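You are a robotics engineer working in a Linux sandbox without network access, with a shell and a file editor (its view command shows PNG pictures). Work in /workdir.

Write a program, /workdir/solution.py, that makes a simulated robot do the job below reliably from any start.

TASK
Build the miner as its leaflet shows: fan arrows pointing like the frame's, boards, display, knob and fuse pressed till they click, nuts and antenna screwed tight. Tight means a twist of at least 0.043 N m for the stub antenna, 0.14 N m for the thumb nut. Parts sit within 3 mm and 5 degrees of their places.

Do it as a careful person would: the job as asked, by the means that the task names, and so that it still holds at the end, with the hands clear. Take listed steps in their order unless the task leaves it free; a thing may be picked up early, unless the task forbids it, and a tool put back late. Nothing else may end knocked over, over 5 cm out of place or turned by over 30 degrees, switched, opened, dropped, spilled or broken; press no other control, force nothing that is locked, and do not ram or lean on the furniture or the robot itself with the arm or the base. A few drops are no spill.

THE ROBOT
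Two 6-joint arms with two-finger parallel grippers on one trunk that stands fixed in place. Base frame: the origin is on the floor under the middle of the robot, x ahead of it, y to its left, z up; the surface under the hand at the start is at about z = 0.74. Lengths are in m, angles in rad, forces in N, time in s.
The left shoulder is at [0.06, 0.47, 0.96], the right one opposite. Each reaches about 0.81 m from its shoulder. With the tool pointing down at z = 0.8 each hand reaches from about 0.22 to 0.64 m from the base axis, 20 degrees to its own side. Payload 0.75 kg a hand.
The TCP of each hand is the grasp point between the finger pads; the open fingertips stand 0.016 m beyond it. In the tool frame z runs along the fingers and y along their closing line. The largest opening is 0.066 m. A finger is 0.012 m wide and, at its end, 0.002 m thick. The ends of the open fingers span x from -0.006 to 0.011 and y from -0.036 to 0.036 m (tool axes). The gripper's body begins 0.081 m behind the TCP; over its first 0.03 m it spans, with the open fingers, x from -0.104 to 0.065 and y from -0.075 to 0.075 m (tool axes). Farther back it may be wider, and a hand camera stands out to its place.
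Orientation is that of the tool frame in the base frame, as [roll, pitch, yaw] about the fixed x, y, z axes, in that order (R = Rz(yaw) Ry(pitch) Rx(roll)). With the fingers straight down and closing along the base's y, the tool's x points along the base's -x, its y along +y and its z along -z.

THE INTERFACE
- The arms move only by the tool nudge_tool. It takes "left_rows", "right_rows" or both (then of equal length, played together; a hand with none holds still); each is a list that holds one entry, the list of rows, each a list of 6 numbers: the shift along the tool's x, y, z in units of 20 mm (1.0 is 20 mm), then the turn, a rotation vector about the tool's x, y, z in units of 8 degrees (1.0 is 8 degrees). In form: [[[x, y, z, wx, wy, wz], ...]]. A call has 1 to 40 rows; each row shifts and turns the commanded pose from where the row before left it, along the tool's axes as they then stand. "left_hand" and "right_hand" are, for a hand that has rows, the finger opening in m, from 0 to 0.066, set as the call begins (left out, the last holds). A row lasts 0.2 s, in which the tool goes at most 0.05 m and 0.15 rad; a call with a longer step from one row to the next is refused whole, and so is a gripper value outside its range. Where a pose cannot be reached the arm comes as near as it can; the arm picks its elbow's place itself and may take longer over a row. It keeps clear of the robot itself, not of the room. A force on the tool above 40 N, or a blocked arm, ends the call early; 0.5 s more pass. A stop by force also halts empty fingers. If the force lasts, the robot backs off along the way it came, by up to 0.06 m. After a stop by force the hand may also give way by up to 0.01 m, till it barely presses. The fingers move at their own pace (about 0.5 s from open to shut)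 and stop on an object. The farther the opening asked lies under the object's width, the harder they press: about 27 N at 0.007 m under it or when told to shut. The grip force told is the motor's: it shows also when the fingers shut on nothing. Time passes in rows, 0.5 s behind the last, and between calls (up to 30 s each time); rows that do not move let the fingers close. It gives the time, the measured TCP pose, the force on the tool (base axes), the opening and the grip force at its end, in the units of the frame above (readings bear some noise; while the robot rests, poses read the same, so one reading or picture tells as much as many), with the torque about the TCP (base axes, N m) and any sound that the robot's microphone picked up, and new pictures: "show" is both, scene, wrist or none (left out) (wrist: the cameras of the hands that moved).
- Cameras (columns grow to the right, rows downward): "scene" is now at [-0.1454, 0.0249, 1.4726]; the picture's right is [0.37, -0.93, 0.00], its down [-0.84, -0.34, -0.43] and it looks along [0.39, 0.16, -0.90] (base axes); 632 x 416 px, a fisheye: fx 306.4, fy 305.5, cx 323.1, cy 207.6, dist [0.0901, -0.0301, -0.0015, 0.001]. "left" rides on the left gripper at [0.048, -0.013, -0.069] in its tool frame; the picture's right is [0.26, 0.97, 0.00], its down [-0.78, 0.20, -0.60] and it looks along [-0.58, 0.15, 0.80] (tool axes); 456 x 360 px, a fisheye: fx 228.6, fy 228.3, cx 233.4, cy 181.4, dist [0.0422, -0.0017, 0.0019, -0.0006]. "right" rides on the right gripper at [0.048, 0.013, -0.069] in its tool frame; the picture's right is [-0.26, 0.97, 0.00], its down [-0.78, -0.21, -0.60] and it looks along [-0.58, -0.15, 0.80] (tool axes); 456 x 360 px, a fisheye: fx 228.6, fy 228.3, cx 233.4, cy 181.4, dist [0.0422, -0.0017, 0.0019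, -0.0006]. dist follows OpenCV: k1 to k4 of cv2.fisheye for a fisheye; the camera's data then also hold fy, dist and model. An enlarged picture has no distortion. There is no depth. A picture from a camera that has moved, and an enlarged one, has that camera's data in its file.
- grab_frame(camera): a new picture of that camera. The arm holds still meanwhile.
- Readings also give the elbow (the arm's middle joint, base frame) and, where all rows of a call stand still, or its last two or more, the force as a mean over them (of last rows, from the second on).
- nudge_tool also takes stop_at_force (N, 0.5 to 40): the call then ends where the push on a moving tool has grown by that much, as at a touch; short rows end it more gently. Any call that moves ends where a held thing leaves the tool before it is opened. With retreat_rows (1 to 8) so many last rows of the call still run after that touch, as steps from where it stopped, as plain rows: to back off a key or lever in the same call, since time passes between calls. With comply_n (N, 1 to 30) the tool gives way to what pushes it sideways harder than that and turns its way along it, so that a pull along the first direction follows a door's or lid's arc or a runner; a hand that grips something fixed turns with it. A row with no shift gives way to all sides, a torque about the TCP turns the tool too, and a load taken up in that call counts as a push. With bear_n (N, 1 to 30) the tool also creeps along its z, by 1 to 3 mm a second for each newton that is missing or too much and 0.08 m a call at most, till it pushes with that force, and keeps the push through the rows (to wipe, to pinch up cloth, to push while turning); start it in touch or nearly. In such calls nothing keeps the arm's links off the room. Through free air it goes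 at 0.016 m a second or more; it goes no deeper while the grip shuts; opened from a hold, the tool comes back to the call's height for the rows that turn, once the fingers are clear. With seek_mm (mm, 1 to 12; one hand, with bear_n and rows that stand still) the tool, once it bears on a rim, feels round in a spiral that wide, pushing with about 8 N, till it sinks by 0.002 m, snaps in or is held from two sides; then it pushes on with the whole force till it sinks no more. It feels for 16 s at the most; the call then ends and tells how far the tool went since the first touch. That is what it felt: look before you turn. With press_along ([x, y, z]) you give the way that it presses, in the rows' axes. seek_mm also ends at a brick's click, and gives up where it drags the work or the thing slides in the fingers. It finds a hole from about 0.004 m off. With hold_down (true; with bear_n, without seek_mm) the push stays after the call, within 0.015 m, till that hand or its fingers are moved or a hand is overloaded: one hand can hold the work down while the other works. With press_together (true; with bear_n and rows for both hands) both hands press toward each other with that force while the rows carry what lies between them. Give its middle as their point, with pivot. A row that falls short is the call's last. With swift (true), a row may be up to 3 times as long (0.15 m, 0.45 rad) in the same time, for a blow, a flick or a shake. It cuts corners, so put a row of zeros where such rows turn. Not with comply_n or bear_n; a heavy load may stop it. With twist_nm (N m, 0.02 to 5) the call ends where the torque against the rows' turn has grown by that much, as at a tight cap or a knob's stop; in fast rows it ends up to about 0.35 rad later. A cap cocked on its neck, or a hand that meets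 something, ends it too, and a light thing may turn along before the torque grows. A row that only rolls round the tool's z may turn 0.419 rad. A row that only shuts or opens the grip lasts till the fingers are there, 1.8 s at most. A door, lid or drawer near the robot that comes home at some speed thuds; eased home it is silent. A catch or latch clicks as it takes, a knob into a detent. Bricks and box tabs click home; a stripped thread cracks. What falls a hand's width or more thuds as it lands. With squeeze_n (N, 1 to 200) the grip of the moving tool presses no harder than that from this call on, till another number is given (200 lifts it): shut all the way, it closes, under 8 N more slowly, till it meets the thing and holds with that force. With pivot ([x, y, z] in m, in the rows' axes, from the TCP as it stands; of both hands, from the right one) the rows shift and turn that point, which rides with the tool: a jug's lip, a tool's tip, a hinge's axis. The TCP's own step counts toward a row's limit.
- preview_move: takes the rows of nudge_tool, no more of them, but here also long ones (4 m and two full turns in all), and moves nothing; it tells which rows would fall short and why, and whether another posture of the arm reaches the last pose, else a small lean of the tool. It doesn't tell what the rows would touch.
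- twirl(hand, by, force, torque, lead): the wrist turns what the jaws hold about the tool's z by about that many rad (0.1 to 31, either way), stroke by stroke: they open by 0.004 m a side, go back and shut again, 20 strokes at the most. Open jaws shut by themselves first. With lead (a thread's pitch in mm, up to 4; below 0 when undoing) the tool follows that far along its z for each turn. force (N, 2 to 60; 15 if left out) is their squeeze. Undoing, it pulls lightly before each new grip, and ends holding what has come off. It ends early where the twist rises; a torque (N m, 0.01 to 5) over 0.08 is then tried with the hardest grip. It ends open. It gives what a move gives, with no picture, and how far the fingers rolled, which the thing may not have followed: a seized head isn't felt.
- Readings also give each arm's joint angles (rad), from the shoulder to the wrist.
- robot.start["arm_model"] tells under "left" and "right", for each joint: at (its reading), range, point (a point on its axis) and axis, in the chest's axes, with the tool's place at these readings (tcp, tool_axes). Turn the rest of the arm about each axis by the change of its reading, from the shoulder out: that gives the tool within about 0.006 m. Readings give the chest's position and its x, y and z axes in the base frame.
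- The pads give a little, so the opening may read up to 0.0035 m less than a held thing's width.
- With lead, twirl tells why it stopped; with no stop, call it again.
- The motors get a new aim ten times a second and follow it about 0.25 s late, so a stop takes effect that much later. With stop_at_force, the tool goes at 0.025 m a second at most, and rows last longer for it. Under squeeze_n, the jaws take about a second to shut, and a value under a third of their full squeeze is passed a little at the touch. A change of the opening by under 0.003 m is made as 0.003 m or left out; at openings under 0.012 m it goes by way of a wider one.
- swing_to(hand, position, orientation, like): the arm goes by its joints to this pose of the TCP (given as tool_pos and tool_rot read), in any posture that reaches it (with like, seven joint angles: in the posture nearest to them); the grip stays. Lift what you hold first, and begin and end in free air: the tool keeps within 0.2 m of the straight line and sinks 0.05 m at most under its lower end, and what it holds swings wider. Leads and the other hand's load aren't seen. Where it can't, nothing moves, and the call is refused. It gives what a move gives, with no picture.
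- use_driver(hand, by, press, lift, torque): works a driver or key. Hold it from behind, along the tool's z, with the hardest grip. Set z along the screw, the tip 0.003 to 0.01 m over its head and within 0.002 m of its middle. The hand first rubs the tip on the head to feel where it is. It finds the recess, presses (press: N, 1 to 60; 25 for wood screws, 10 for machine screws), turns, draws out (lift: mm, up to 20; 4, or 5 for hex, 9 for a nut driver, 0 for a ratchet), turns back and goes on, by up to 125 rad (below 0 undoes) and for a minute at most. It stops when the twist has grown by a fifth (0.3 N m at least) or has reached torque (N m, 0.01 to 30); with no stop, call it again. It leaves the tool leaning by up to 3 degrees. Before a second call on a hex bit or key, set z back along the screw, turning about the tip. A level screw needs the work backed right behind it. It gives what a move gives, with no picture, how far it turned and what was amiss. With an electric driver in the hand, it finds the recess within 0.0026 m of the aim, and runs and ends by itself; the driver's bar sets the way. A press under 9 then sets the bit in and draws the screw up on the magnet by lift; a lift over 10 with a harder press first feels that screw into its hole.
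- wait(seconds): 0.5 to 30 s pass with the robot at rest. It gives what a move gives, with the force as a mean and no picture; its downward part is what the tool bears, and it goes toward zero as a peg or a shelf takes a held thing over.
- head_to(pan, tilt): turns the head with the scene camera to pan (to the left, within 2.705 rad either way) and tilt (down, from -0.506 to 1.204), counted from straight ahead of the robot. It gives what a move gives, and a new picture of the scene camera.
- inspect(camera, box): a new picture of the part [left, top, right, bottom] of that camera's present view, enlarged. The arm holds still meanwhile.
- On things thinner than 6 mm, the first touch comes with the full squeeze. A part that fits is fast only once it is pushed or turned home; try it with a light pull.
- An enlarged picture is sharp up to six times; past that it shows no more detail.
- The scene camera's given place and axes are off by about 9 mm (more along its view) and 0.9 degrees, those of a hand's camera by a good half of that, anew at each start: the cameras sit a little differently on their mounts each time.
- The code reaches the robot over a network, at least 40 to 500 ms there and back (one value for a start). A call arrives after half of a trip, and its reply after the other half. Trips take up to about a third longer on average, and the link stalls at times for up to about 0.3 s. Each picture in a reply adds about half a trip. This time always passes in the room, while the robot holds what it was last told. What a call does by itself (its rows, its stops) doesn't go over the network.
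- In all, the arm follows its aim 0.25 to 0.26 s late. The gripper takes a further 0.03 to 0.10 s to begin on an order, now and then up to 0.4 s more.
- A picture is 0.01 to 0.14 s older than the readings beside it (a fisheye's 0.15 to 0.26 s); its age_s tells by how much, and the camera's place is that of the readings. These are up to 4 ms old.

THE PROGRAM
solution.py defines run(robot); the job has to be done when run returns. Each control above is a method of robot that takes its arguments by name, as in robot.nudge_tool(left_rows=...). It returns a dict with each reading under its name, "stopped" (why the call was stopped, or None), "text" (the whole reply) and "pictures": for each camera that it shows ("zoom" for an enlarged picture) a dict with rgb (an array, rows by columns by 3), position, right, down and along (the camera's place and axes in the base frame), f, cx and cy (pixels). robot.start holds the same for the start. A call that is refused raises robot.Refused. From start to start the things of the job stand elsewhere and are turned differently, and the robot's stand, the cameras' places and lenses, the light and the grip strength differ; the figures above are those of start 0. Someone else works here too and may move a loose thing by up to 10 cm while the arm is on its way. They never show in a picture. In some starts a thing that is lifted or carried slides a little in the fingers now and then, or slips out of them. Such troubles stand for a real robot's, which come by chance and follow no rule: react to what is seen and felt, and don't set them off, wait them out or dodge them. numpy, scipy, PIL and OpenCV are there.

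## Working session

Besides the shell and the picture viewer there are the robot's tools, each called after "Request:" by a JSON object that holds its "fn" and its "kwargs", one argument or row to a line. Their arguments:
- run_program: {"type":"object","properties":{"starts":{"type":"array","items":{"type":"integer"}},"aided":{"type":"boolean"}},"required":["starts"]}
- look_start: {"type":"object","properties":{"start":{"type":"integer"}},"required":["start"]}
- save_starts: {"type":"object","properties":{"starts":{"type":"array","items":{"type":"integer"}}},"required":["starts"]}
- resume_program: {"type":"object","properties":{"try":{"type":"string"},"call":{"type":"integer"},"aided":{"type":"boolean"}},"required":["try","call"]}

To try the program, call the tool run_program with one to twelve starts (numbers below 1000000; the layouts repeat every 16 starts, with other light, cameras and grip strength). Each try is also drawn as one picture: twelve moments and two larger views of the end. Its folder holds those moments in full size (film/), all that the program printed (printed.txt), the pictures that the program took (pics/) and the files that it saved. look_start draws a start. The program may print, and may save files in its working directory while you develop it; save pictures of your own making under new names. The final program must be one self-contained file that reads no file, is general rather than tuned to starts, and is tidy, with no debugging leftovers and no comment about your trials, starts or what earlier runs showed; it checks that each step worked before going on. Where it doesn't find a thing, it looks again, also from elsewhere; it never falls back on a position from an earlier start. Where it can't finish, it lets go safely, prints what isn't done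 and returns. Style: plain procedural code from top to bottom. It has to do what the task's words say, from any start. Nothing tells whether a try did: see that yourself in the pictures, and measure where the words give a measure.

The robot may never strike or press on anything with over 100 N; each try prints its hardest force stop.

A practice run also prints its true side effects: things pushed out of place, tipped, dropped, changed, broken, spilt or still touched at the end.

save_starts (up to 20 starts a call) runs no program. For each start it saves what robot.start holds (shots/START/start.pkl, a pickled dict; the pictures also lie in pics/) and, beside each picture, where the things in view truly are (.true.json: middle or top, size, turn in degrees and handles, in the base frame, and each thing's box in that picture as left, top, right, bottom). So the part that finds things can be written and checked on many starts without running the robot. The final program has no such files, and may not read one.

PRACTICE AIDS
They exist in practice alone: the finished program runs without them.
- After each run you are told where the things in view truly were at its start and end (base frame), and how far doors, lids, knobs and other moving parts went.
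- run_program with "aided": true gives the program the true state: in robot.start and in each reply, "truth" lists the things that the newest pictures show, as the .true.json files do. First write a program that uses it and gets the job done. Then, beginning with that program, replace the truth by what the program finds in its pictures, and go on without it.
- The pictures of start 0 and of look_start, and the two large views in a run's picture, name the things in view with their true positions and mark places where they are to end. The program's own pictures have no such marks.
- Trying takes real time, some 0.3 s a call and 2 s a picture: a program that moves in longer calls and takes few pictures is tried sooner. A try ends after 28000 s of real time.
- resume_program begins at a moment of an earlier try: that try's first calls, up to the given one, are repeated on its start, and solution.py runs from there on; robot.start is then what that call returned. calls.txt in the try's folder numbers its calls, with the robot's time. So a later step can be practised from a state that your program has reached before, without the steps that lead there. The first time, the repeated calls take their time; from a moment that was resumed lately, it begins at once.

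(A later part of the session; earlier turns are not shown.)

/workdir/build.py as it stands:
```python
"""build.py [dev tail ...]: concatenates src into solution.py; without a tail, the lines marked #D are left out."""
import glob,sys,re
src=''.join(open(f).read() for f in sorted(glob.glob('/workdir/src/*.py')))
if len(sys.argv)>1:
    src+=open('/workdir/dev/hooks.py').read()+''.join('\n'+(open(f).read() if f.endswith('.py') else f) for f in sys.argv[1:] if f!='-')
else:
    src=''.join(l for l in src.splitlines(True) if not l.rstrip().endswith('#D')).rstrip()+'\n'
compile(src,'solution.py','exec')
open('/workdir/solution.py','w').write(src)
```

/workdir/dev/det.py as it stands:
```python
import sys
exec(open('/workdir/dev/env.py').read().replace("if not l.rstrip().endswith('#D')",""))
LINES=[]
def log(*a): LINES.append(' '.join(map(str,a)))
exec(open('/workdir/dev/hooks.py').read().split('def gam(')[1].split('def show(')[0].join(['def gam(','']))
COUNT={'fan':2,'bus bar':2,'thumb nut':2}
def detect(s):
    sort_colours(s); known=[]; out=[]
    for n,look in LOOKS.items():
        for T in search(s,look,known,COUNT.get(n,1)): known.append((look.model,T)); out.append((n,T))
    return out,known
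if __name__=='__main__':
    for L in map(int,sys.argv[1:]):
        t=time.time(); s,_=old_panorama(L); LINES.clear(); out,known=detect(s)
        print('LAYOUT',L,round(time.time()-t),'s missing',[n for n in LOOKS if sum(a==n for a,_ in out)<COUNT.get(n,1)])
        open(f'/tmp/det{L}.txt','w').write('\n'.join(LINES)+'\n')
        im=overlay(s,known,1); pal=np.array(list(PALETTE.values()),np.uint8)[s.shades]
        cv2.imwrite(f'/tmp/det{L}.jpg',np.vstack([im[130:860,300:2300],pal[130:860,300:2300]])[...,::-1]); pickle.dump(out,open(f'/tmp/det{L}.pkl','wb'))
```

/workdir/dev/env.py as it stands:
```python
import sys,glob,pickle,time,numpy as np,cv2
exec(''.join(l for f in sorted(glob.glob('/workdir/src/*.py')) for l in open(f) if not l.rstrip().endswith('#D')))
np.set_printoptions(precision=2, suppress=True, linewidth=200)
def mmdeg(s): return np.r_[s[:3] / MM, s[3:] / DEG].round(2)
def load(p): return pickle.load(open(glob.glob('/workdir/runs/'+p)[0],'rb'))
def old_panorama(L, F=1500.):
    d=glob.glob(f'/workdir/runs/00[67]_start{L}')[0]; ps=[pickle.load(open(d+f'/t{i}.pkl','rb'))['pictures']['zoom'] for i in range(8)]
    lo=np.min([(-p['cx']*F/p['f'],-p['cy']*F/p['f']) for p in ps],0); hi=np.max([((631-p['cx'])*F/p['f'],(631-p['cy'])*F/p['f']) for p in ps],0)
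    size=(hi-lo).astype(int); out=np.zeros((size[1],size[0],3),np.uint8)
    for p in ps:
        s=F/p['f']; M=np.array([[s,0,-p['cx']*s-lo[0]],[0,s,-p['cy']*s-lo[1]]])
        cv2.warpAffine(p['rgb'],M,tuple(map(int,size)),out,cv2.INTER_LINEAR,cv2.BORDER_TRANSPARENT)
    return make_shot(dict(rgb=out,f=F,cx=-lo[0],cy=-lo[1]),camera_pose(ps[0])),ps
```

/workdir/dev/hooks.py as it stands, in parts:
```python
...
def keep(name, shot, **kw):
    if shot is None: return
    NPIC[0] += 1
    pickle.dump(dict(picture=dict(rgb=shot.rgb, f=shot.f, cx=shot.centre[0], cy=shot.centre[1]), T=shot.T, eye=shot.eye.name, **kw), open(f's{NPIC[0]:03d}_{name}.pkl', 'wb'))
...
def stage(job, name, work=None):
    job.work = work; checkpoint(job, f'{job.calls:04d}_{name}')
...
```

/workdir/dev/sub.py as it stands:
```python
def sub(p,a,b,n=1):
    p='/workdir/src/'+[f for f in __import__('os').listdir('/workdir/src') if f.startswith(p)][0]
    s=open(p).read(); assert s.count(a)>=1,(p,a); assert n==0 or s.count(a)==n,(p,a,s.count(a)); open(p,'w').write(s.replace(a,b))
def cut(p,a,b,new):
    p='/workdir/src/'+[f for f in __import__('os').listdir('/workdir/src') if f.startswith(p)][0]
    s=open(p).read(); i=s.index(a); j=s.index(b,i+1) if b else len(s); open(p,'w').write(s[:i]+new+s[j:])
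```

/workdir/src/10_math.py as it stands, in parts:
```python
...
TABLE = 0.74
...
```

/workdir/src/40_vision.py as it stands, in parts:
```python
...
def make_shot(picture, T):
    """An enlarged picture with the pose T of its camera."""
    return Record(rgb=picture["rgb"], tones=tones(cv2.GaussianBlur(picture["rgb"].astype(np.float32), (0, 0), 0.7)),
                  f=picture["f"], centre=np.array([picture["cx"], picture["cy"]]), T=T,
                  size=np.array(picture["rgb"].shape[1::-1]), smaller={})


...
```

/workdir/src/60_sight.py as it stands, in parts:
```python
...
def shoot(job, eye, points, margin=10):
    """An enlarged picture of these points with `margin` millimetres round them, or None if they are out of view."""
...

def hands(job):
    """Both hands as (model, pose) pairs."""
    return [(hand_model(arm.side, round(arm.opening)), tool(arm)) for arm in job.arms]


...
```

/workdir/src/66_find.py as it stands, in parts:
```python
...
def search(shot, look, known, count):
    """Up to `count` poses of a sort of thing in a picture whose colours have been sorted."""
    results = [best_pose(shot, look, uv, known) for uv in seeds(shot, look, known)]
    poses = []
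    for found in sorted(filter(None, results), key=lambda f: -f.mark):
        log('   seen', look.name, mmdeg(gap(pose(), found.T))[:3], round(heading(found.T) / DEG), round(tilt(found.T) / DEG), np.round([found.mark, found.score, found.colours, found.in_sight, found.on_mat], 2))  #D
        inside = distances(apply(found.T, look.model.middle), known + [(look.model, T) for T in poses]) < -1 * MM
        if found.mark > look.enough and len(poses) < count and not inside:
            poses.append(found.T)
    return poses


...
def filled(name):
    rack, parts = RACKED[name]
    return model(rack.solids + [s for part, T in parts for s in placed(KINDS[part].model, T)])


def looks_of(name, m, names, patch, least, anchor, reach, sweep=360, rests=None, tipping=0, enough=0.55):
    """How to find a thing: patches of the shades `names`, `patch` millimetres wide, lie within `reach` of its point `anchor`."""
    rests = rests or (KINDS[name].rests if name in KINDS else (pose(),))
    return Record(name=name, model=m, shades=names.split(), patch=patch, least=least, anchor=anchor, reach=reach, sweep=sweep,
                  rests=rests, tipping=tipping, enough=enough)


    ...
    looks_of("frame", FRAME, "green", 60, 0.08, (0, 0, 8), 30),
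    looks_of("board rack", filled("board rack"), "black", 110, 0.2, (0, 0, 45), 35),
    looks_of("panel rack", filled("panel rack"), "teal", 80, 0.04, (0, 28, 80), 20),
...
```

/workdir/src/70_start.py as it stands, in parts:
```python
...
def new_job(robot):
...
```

```bash
cd /workdir && cat > /tmp/e.py <<'EOF'
exec(open('/workdir/dev/sub.py').read())
sub('66','''looks_of("board rack", filled("board rack"), "black", 110, 0.2, (0, 0, 45), 35)''','''looks_of("board rack", filled("board rack"), "gold", 110, 0.008, (0, 0, 66), 40)''')
sub('66','''    poses = []
    for found in sorted(filter(None, results)''','''    poses = []
    for found in sorted(filter(None, results)''')
EOF
python3 /tmp/e.py; (python3 dev/det.py 0 1 2 3 4 5 6 7 > /tmp/a.txt 2>&1 &  python3 dev/det.py 8 9 10 11 12 13 14 15 > /tmp/b.txt 2>&1; wait); cat /tmp/a.txt /tmp/b.txt
```

```text
LAYOUT 0 27 s missing ['deck cradle']
LAYOUT 1 25 s missing ['deck', 'control cradle', 'fuse']
LAYOUT 2 25 s missing ['thumb nut']
LAYOUT 3 29 s missing ['board rack', 'thumb nut', 'knob']
LAYOUT 4 31 s missing ['deck', 'deck cradle']
LAYOUT 5 23 s missing ['board rack']
LAYOUT 6 30 s missing ['deck cradle']
LAYOUT 7 22 s missing ['deck cradle']
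LAYOUT 8 26 s missing ['deck', 'fan', 'knob']
LAYOUT 9 25 s missing ['bus bar', 'knob']
LAYOUT 10 24 s missing ['board rack', 'panel rack', 'display']
LAYOUT 11 27 s missing ['board rack', 'deck', 'fuse', 'knob']
LAYOUT 12 26 s missing []
LAYOUT 13 27 s missing ['board rack']
LAYOUT 14 25 s missing []
LAYOUT 15 24 s missing ['board rack', 'panel rack', 'deck cradle', 'knob']
```

```bash
cd /workdir && cat > /tmp/e.py <<'EOF'
exec(open('/workdir/dev/env.py').read())
tr=pickle.load(open('dev/truth.pkl','rb'))
import collections
R=collections.defaultdict(list)
for L in range(16):
    for t in tr[L]: R[t['name']].append(t['centre'])
for n,v in R.items():
    v=np.array(v); print(n,len(v),v.min(0).round(2),v.max(0).round(2))
s,ps=old_panorama(3)
print(s.size,s.centre,[ (round(p['f']),round(p['cx']),round(p['cy'])) for p in ps])
d=glob.glob('runs/00[67]_start3')[0]; print(open(d+'/calls.txt').read()[:1500])
w=pickle.load(open(d+'/wide.pkl','rb')); p=w['pictures']['scene']; cv2.imwrite('/tmp/w.jpg',cv2.resize(p['rgb'],None,fx=1.5,fy=1.5)[...,::-1]); print(p['position'],p['along'])
EOF
python3 /tmp/e.py
```

```text
miner frame 16 [ 0.33 -0.1   0.79] [0.55 0.15 0.79]
case fan 32 [0.28 0.19 0.77] [0.67 0.55 0.77]
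fan guard 32 [0.38 0.12 0.78] [0.53 0.37 0.78]
copper bus bar 32 [ 0.26 -0.54  0.74] [0.73 0.13 0.74]
side panel 32 [0.43 0.13 0.78] [0.59 0.37 0.78]
top deck 16 [ 0.27 -0.57  0.75] [ 0.69 -0.05  0.77]
hash board 48 [0.2  0.04 0.78] [0.37 0.34 0.78]
thumb nut 31 [ 0.3  -0.56  0.75] [0.66 0.12 0.75]
control board 16 [ 0.26 -0.56  0.75] [0.61 0.04 0.76]
display module 6 [ 0.3  -0.41  0.74] [ 0.68 -0.19  0.74]
[2437 1067] [1223.56  459.55] [(1534, 1034, 468), (1795, 615, 484), (1779, 24, 483), (1523, -393, 466), (1252, 1021, 124), (1484, 613, 102), (1497, 21, 100), (1256, -386, 124)]
1 4.8 s nudge_tool
2 6.3 s head_to
3 6.6 s inspect
4 7.0 s inspect
5 7.5 s inspect
6 7.9 s inspect
7 8.3 s inspect
8 8.7 s inspect
9 9.1 s inspect
10 9.5 s inspect

[-0.12  0.    1.49] [ 0.62  0.   -0.78]
```

View /tmp/w.jpg

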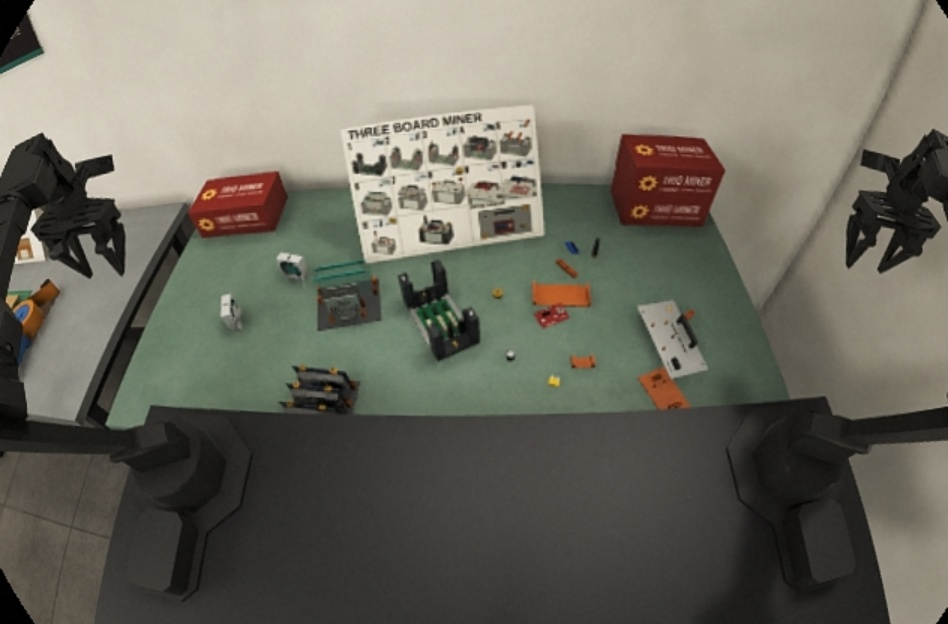

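```bash
cd /workdir && cat > /tmp/e.py <<'EOF'
exec(open('/workdir/dev/sub.py').read())
sub('60','''def hands(job):''','''def panorama(job):
    """The head's view of the whole table, put together from enlarged pictures."""
    cell = np.array([(x, y, 0) for x in (-0.15, 0.15) for y in (-0.17, 0.17)])
    tiles = [shoot(job, job.head, cell + (x, y, TABLE), 20) for y in (0.5, 0.17, -0.17, -0.5) for x in (0.68, 0.37)]
    f = np.median([tile.f for tile in tiles])
    low = np.min([-tile.centre * f / tile.f for tile in tiles], axis=0)
    size = (np.max([(tile.size - 1 - tile.centre) * f / tile.f for tile in tiles], axis=0) - low).astype(int)
    rgb = np.zeros((size[1], size[0], 3), np.uint8)
    for tile in tiles:
        warp = np.c_[np.eye(2) * f / tile.f, -tile.centre * f / tile.f - low]
        cv2.warpAffine(tile.rgb, warp, size.tolist(), rgb, cv2.INTER_LINEAR, cv2.BORDER_TRANSPARENT)
    return make_shot(dict(rgb=rgb, f=f, cx=-low[0], cy=-low[1]), tiles[0].T)


def hands(job):''')
EOF
python3 /tmp/e.py; cat > dev/t_pan.py <<'EOF'
@guarded
def run(robot):
    job=new_job(robot); s=panorama(job); s.eye=job.head; keep('pan',s); stage(job,'pan')
EOF
python3 build.py dev/t_pan.py
```

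```text
(no output)
```

Request:
{"fn": "run_program", "kwargs": {
  "starts": [16,17,18,19]
}}

```text
start 16: the program ran to its end; ended at 7 s after 11 calls; force stops 0; side effects: none; picture: runs/062_start16/film.png
truly, at the start (base frame, m): miner frame middle [0.415, 0.1, 0.786], turned -90.0 degrees; case fan middle [0.554, 0.406, 0.77], turned -65.0 degrees; case fan middle [0.279, 0.442, 0.77], turned -6.0 degrees; fan guard middle [0.402, 0.287, 0.78], turned -96.0 degrees; fan guard middle [0.43, 0.285, 0.78], turned -96.0 degrees; copper bus bar middle [0.508, -0.003, 0.744], turned 111.0 degrees; copper bus bar middle [0.516, 0.052, 0.744], turned -116.0 degrees; side panel middle [0.457, 0.282, 0.784], turned -96.0 degrees; side panel middle [0.485, 0.279, 0.784], turned -96.0 degrees; top deck middle [0.47, -0.131, 0.766], turned -95.0 degrees; hash board middle [0.213, 0.251, 0.78], turned -103.0 degrees; hash board middle [0.248, 0.243, 0.78], turned -103.0 degrees; hash board middle [0.283, 0.235, 0.78], turned -103.0 degrees; thumb nut middle [0.458, -0.375, 0.746], turned -81.0 degrees; thumb nut middle [0.565, -0.134, 0.746], turned 134.0 degrees; control board middle [0.36, -0.132, 0.748], turned 22.0 degrees
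truly, at the end (base frame, m): miner frame middle [0.415, 0.1, 0.786], turned -90.0 degrees; case fan middle [0.554, 0.406, 0.77], turned -65.0 degrees; case fan middle [0.279, 0.442, 0.77], turned -6.0 degrees; fan guard middle [0.402, 0.287, 0.78], turned -96.0 degrees; fan guard middle [0.43, 0.285, 0.78], turned -96.0 degrees; copper bus bar middle [0.508, -0.003, 0.744], turned 111.0 degrees; copper bus bar middle [0.516, 0.052, 0.744], turned -116.0 degrees; side panel middle [0.457, 0.282, 0.784], turned -96.0 degrees; side panel middle [0.485, 0.279, 0.784], turned -96.0 degrees; top deck middle [0.47, -0.131, 0.766], turned -95.0 degrees; hash board middle [0.213, 0.251, 0.78], turned -103.0 degrees; hash board middle [0.248, 0.243, 0.78], turned -103.0 degrees; hash board middle [0.283, 0.235, 0.78], turned -103.0 degrees; thumb nut middle [0.458, -0.375, 0.746], turned -81.0 degrees; thumb nut middle [0.565, -0.134, 0.746], turned 134.0 degrees; control board middle [0.36, -0.132, 0.748], turned 22.0 degrees

start 17: the program ran to its end; ended at 7 s after 11 calls; force stops 0; side effects: none; picture: runs/062_start17/film.png
truly, at the start (base frame, m): miner frame middle [0.464, -0.045, 0.786], turned -47.0 degrees; case fan middle [0.278, 0.193, 0.77], turned 158.0 degrees; case fan middle [0.326, 0.386, 0.77], turned 111.0 degrees; fan guard middle [0.443, 0.18, 0.78], turned -101.0 degrees; fan guard middle [0.471, 0.175, 0.78], turned -101.0 degrees; copper bus bar middle [0.456, -0.37, 0.744], turned 20.0 degrees; copper bus bar middle [0.29, -0.539, 0.744], turned 178.0 degrees; side panel middle [0.498, 0.17, 0.784], turned -101.0 degrees; side panel middle [0.526, 0.165, 0.784], turned -101.0 degrees; top deck middle [0.274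, -0.244, 0.76], turned -59.0 degrees; hash board middle [0.239, 0.076, 0.78], turned -117.0 degrees; hash board middle [0.271, 0.06, 0.78], turned -117.0 degrees; hash board middle [0.303, 0.044, 0.78], turned -117.0 degrees; thumb nut middle [0.527, -0.167, 0.746], turned 77.0 degrees; thumb nut middle [0.462, -0.469, 0.746], turned -149.0 degrees; control board middle [0.601, -0.346, 0.748], turned -150.0 degrees
truly, at the end (base frame, m): miner frame middle [0.464, -0.045, 0.786], turned -47.0 degrees; case fan middle [0.278, 0.193, 0.77], turned 158.0 degrees; case fan middle [0.326, 0.386, 0.77], turned 111.0 degrees; fan guard middle [0.443, 0.18, 0.78], turned -101.0 degrees; fan guard middle [0.471, 0.175, 0.78], turned -101.0 degrees; copper bus bar middle [0.456, -0.37, 0.744], turned 20.0 degrees; copper bus bar middle [0.29, -0.539, 0.744], turned 178.0 degrees; side panel middle [0.498, 0.17, 0.784], turned -101.0 degrees; side panel middle [0.526, 0.165, 0.784], turned -101.0 degrees; top deck middle [0.274, -0.244, 0.76], turned -59.0 degrees; hash board middle [0.239, 0.076, 0.78], turned -117.0 degrees; hash board middle [0.271, 0.06, 0.78], turned -117.0 degrees; hash board middle [0.303, 0.044, 0.78], turned -117.0 degrees; thumb nut middle [0.462, -0.469, 0.746], turned -149.0 degrees; control board middle [0.601, -0.346, 0.748], turned -150.0 degrees; display module middle [0.684, -0.41, 0.744], turned -44.0 degrees

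start 18: the program ran to its end; ended at 9 s after 11 calls; force stops 0; side effects: none; picture: runs/062_start18/film.png
truly, at the start (base frame, m): miner frame middle [0.406, -0.043, 0.786], turned -93.0 degrees; case fan middle [0.476, 0.355, 0.77], turned -148.0 degrees; case fan middle [0.592, 0.243, 0.77], turned 85.0 degrees; fan guard middle [0.377, 0.181, 0.78], turned -77.0 degrees; fan guard middle [0.404, 0.187, 0.78], turned -77.0 degrees; copper bus bar middle [0.293, -0.101, 0.744], turned 2.0 degrees; copper bus bar middle [0.305, -0.517, 0.744], turned -58.0 degrees; side panel middle [0.432, 0.193, 0.784], turned -77.0 degrees; side panel middle [0.459, 0.199, 0.784], turned -77.0 degrees; top deck middle [0.536, -0.345, 0.761], turned 19.0 degrees; hash board middle [0.223, 0.143, 0.78], turned -77.0 degrees; hash board middle [0.258, 0.151, 0.78], turned -77.0 degrees; hash board middle [0.293, 0.159, 0.78], turned -77.0 degrees; thumb nut middle [0.387, -0.235, 0.746], turned 87.0 degrees; thumb nut middle [0.494, 0.003, 0.746], turned -164.0 degrees; control board middle [0.362, -0.253, 0.757], turned -178.0 degrees
truly, at the end (base frame, m): miner frame middle [0.406, -0.043, 0.786], turned -93.0 degrees; case fan middle [0.476, 0.355, 0.77], turned -148.0 degrees; case fan middle [0.592, 0.243, 0.77], turned 85.0 degrees; fan guard middle [0.377, 0.181, 0.78], turned -77.0 degrees; fan guard middle [0.404, 0.187, 0.78], turned -77.0 degrees; copper bus bar middle [0.293, -0.101, 0.744], turned 2.0 degrees; copper bus bar middle [0.305, -0.517, 0.744], turned -58.0 degrees; side panel middle [0.432, 0.193, 0.784], turned -77.0 degrees; side panel middle [0.459, 0.199, 0.784], turned -77.0 degrees; top deck middle [0.536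, -0.345, 0.761], turned 19.0 degrees; hash board middle [0.223, 0.143, 0.78], turned -77.0 degrees; hash board middle [0.258, 0.151, 0.78], turned -77.0 degrees; hash board middle [0.293, 0.159, 0.78], turned -77.0 degrees; thumb nut middle [0.387, -0.235, 0.746], turned 87.0 degrees; thumb nut middle [0.494, 0.003, 0.746], turned -164.0 degrees; control board middle [0.362, -0.253, 0.757], turned -178.0 degrees

start 19: the program ran to its end; ended at 7 s after 11 calls; force stops 0; side effects: none; picture: runs/062_start19/film.png
truly, at the start (base frame, m): miner frame middle [0.426, 0.095, 0.786], turned 28.0 degrees; case fan middle [0.433, 0.546, 0.77], turned -71.0 degrees; case fan middle [0.563, 0.434, 0.77], turned -16.0 degrees; fan guard middle [0.434, 0.285, 0.78], turned -79.0 degrees; fan guard middle [0.462, 0.29, 0.78], turned -79.0 degrees; copper bus bar middle [0.567, -0.178, 0.744], turned -53.0 degrees; side panel middle [0.489, 0.295, 0.784], turned -79.0 degrees; side panel middle [0.517, 0.301, 0.784], turned -79.0 degrees; top deck middle [0.372, -0.371, 0.763], turned -168.0 degrees; hash board middle [0.202, 0.307, 0.78], turned -96.0 degrees; hash board middle [0.238, 0.303, 0.78], turned -96.0 degrees; hash board middle [0.274, 0.3, 0.78], turned -96.0 degrees; thumb nut middle [0.492, -0.023, 0.746], turned -169.0 degrees; control board middle [0.437, -0.131, 0.75], turned -67.0 degrees; display module middle [0.63, -0.198, 0.744], turned 19.0 degrees; speed knob middle [0.34, -0.043, 0.747], turned -88.0 degrees
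truly, at the end (base frame, m): miner frame middle [0.426, 0.095, 0.786], turned 28.0 degrees; case fan middle [0.433, 0.546, 0.77], turned -71.0 degrees; case fan middle [0.563, 0.434, 0.77], turned -16.0 degrees; fan guard middle [0.434, 0.285, 0.78], turned -79.0 degrees; fan guard middle [0.462, 0.29, 0.78], turned -79.0 degrees; copper bus bar middle [0.422, -0.416, 0.744], turned 43.0 degrees; copper bus bar middle [0.567, -0.178, 0.744], turned -53.0 degrees; side panel middle [0.489, 0.295, 0.784], turned -79.0 degrees; side panel middle [0.517, 0.301, 0.784], turned -79.0 degrees; top deck middle [0.372, -0.371, 0.763], turned -168.0 degrees; hash board middle [0.202, 0.307, 0.78], turned -96.0 degrees; hash board middle [0.238, 0.303, 0.78], turned -96.0 degrees; hash board middle [0.274, 0.3, 0.78], turned -96.0 degrees; thumb nut middle [0.492, -0.023, 0.746], turned -169.0 degrees; control board middle [0.437, -0.131, 0.75], turned -67.0 degrees; display module middle [0.63, -0.198, 0.744], turned 19.0 degrees
```

```bash
cd /workdir; ls runs | tail -5; ls -la --time-style=full-iso runs/062*/log.txt runs/062*/s*pan.pkl; python3 -c "
import pickle,glob,cv2
p=pickle.load(open(glob.glob('runs/062_start19/s*pan.pkl')[0],'rb'))['picture']; print(p['rgb'].shape,p['f']); cv2.imwrite('/tmp/w.jpg',cv2.resize(p['rgb'],None,fx=.6,fy=.6,interpolation=cv2.INTER_AREA)[...,::-1])"
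```

```text
061_start0
062_start16
062_start17
062_start18
062_start19
-rw-r--r-- 1 agent agent      35 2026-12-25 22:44:49.330473320 +0000 runs/062_start16/log.txt
-rw-r--r-- 1 agent agent 7586142 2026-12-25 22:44:49.326473320 +0000 runs/062_start16/s001_pan.pkl
-rw-r--r-- 1 agent agent      35 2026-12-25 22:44:47.919990645 +0000 runs/062_start17/log.txt
-rw-r--r-- 1 agent agent 7548849 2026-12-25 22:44:47.914473383 +0000 runs/062_start17/s001_pan.pkl
-rw-r--r-- 1 agent agent      35 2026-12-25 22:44:49.359845653 +0000 runs/062_start18/log.txt
-rw-r--r-- 1 agent agent 7611726 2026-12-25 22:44:49.356903627 +0000 runs/062_start18/s001_pan.pkl
-rw-r--r-- 1 agent agent      35 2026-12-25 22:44:49.191730815 +0000 runs/062_start19/log.txt
-rw-r--r-- 1 agent agent 7622067 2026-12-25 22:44:49.186473326 +0000 runs/062_start19/s001_pan.pkl
(1067, 2381, 3) 1346.95
```

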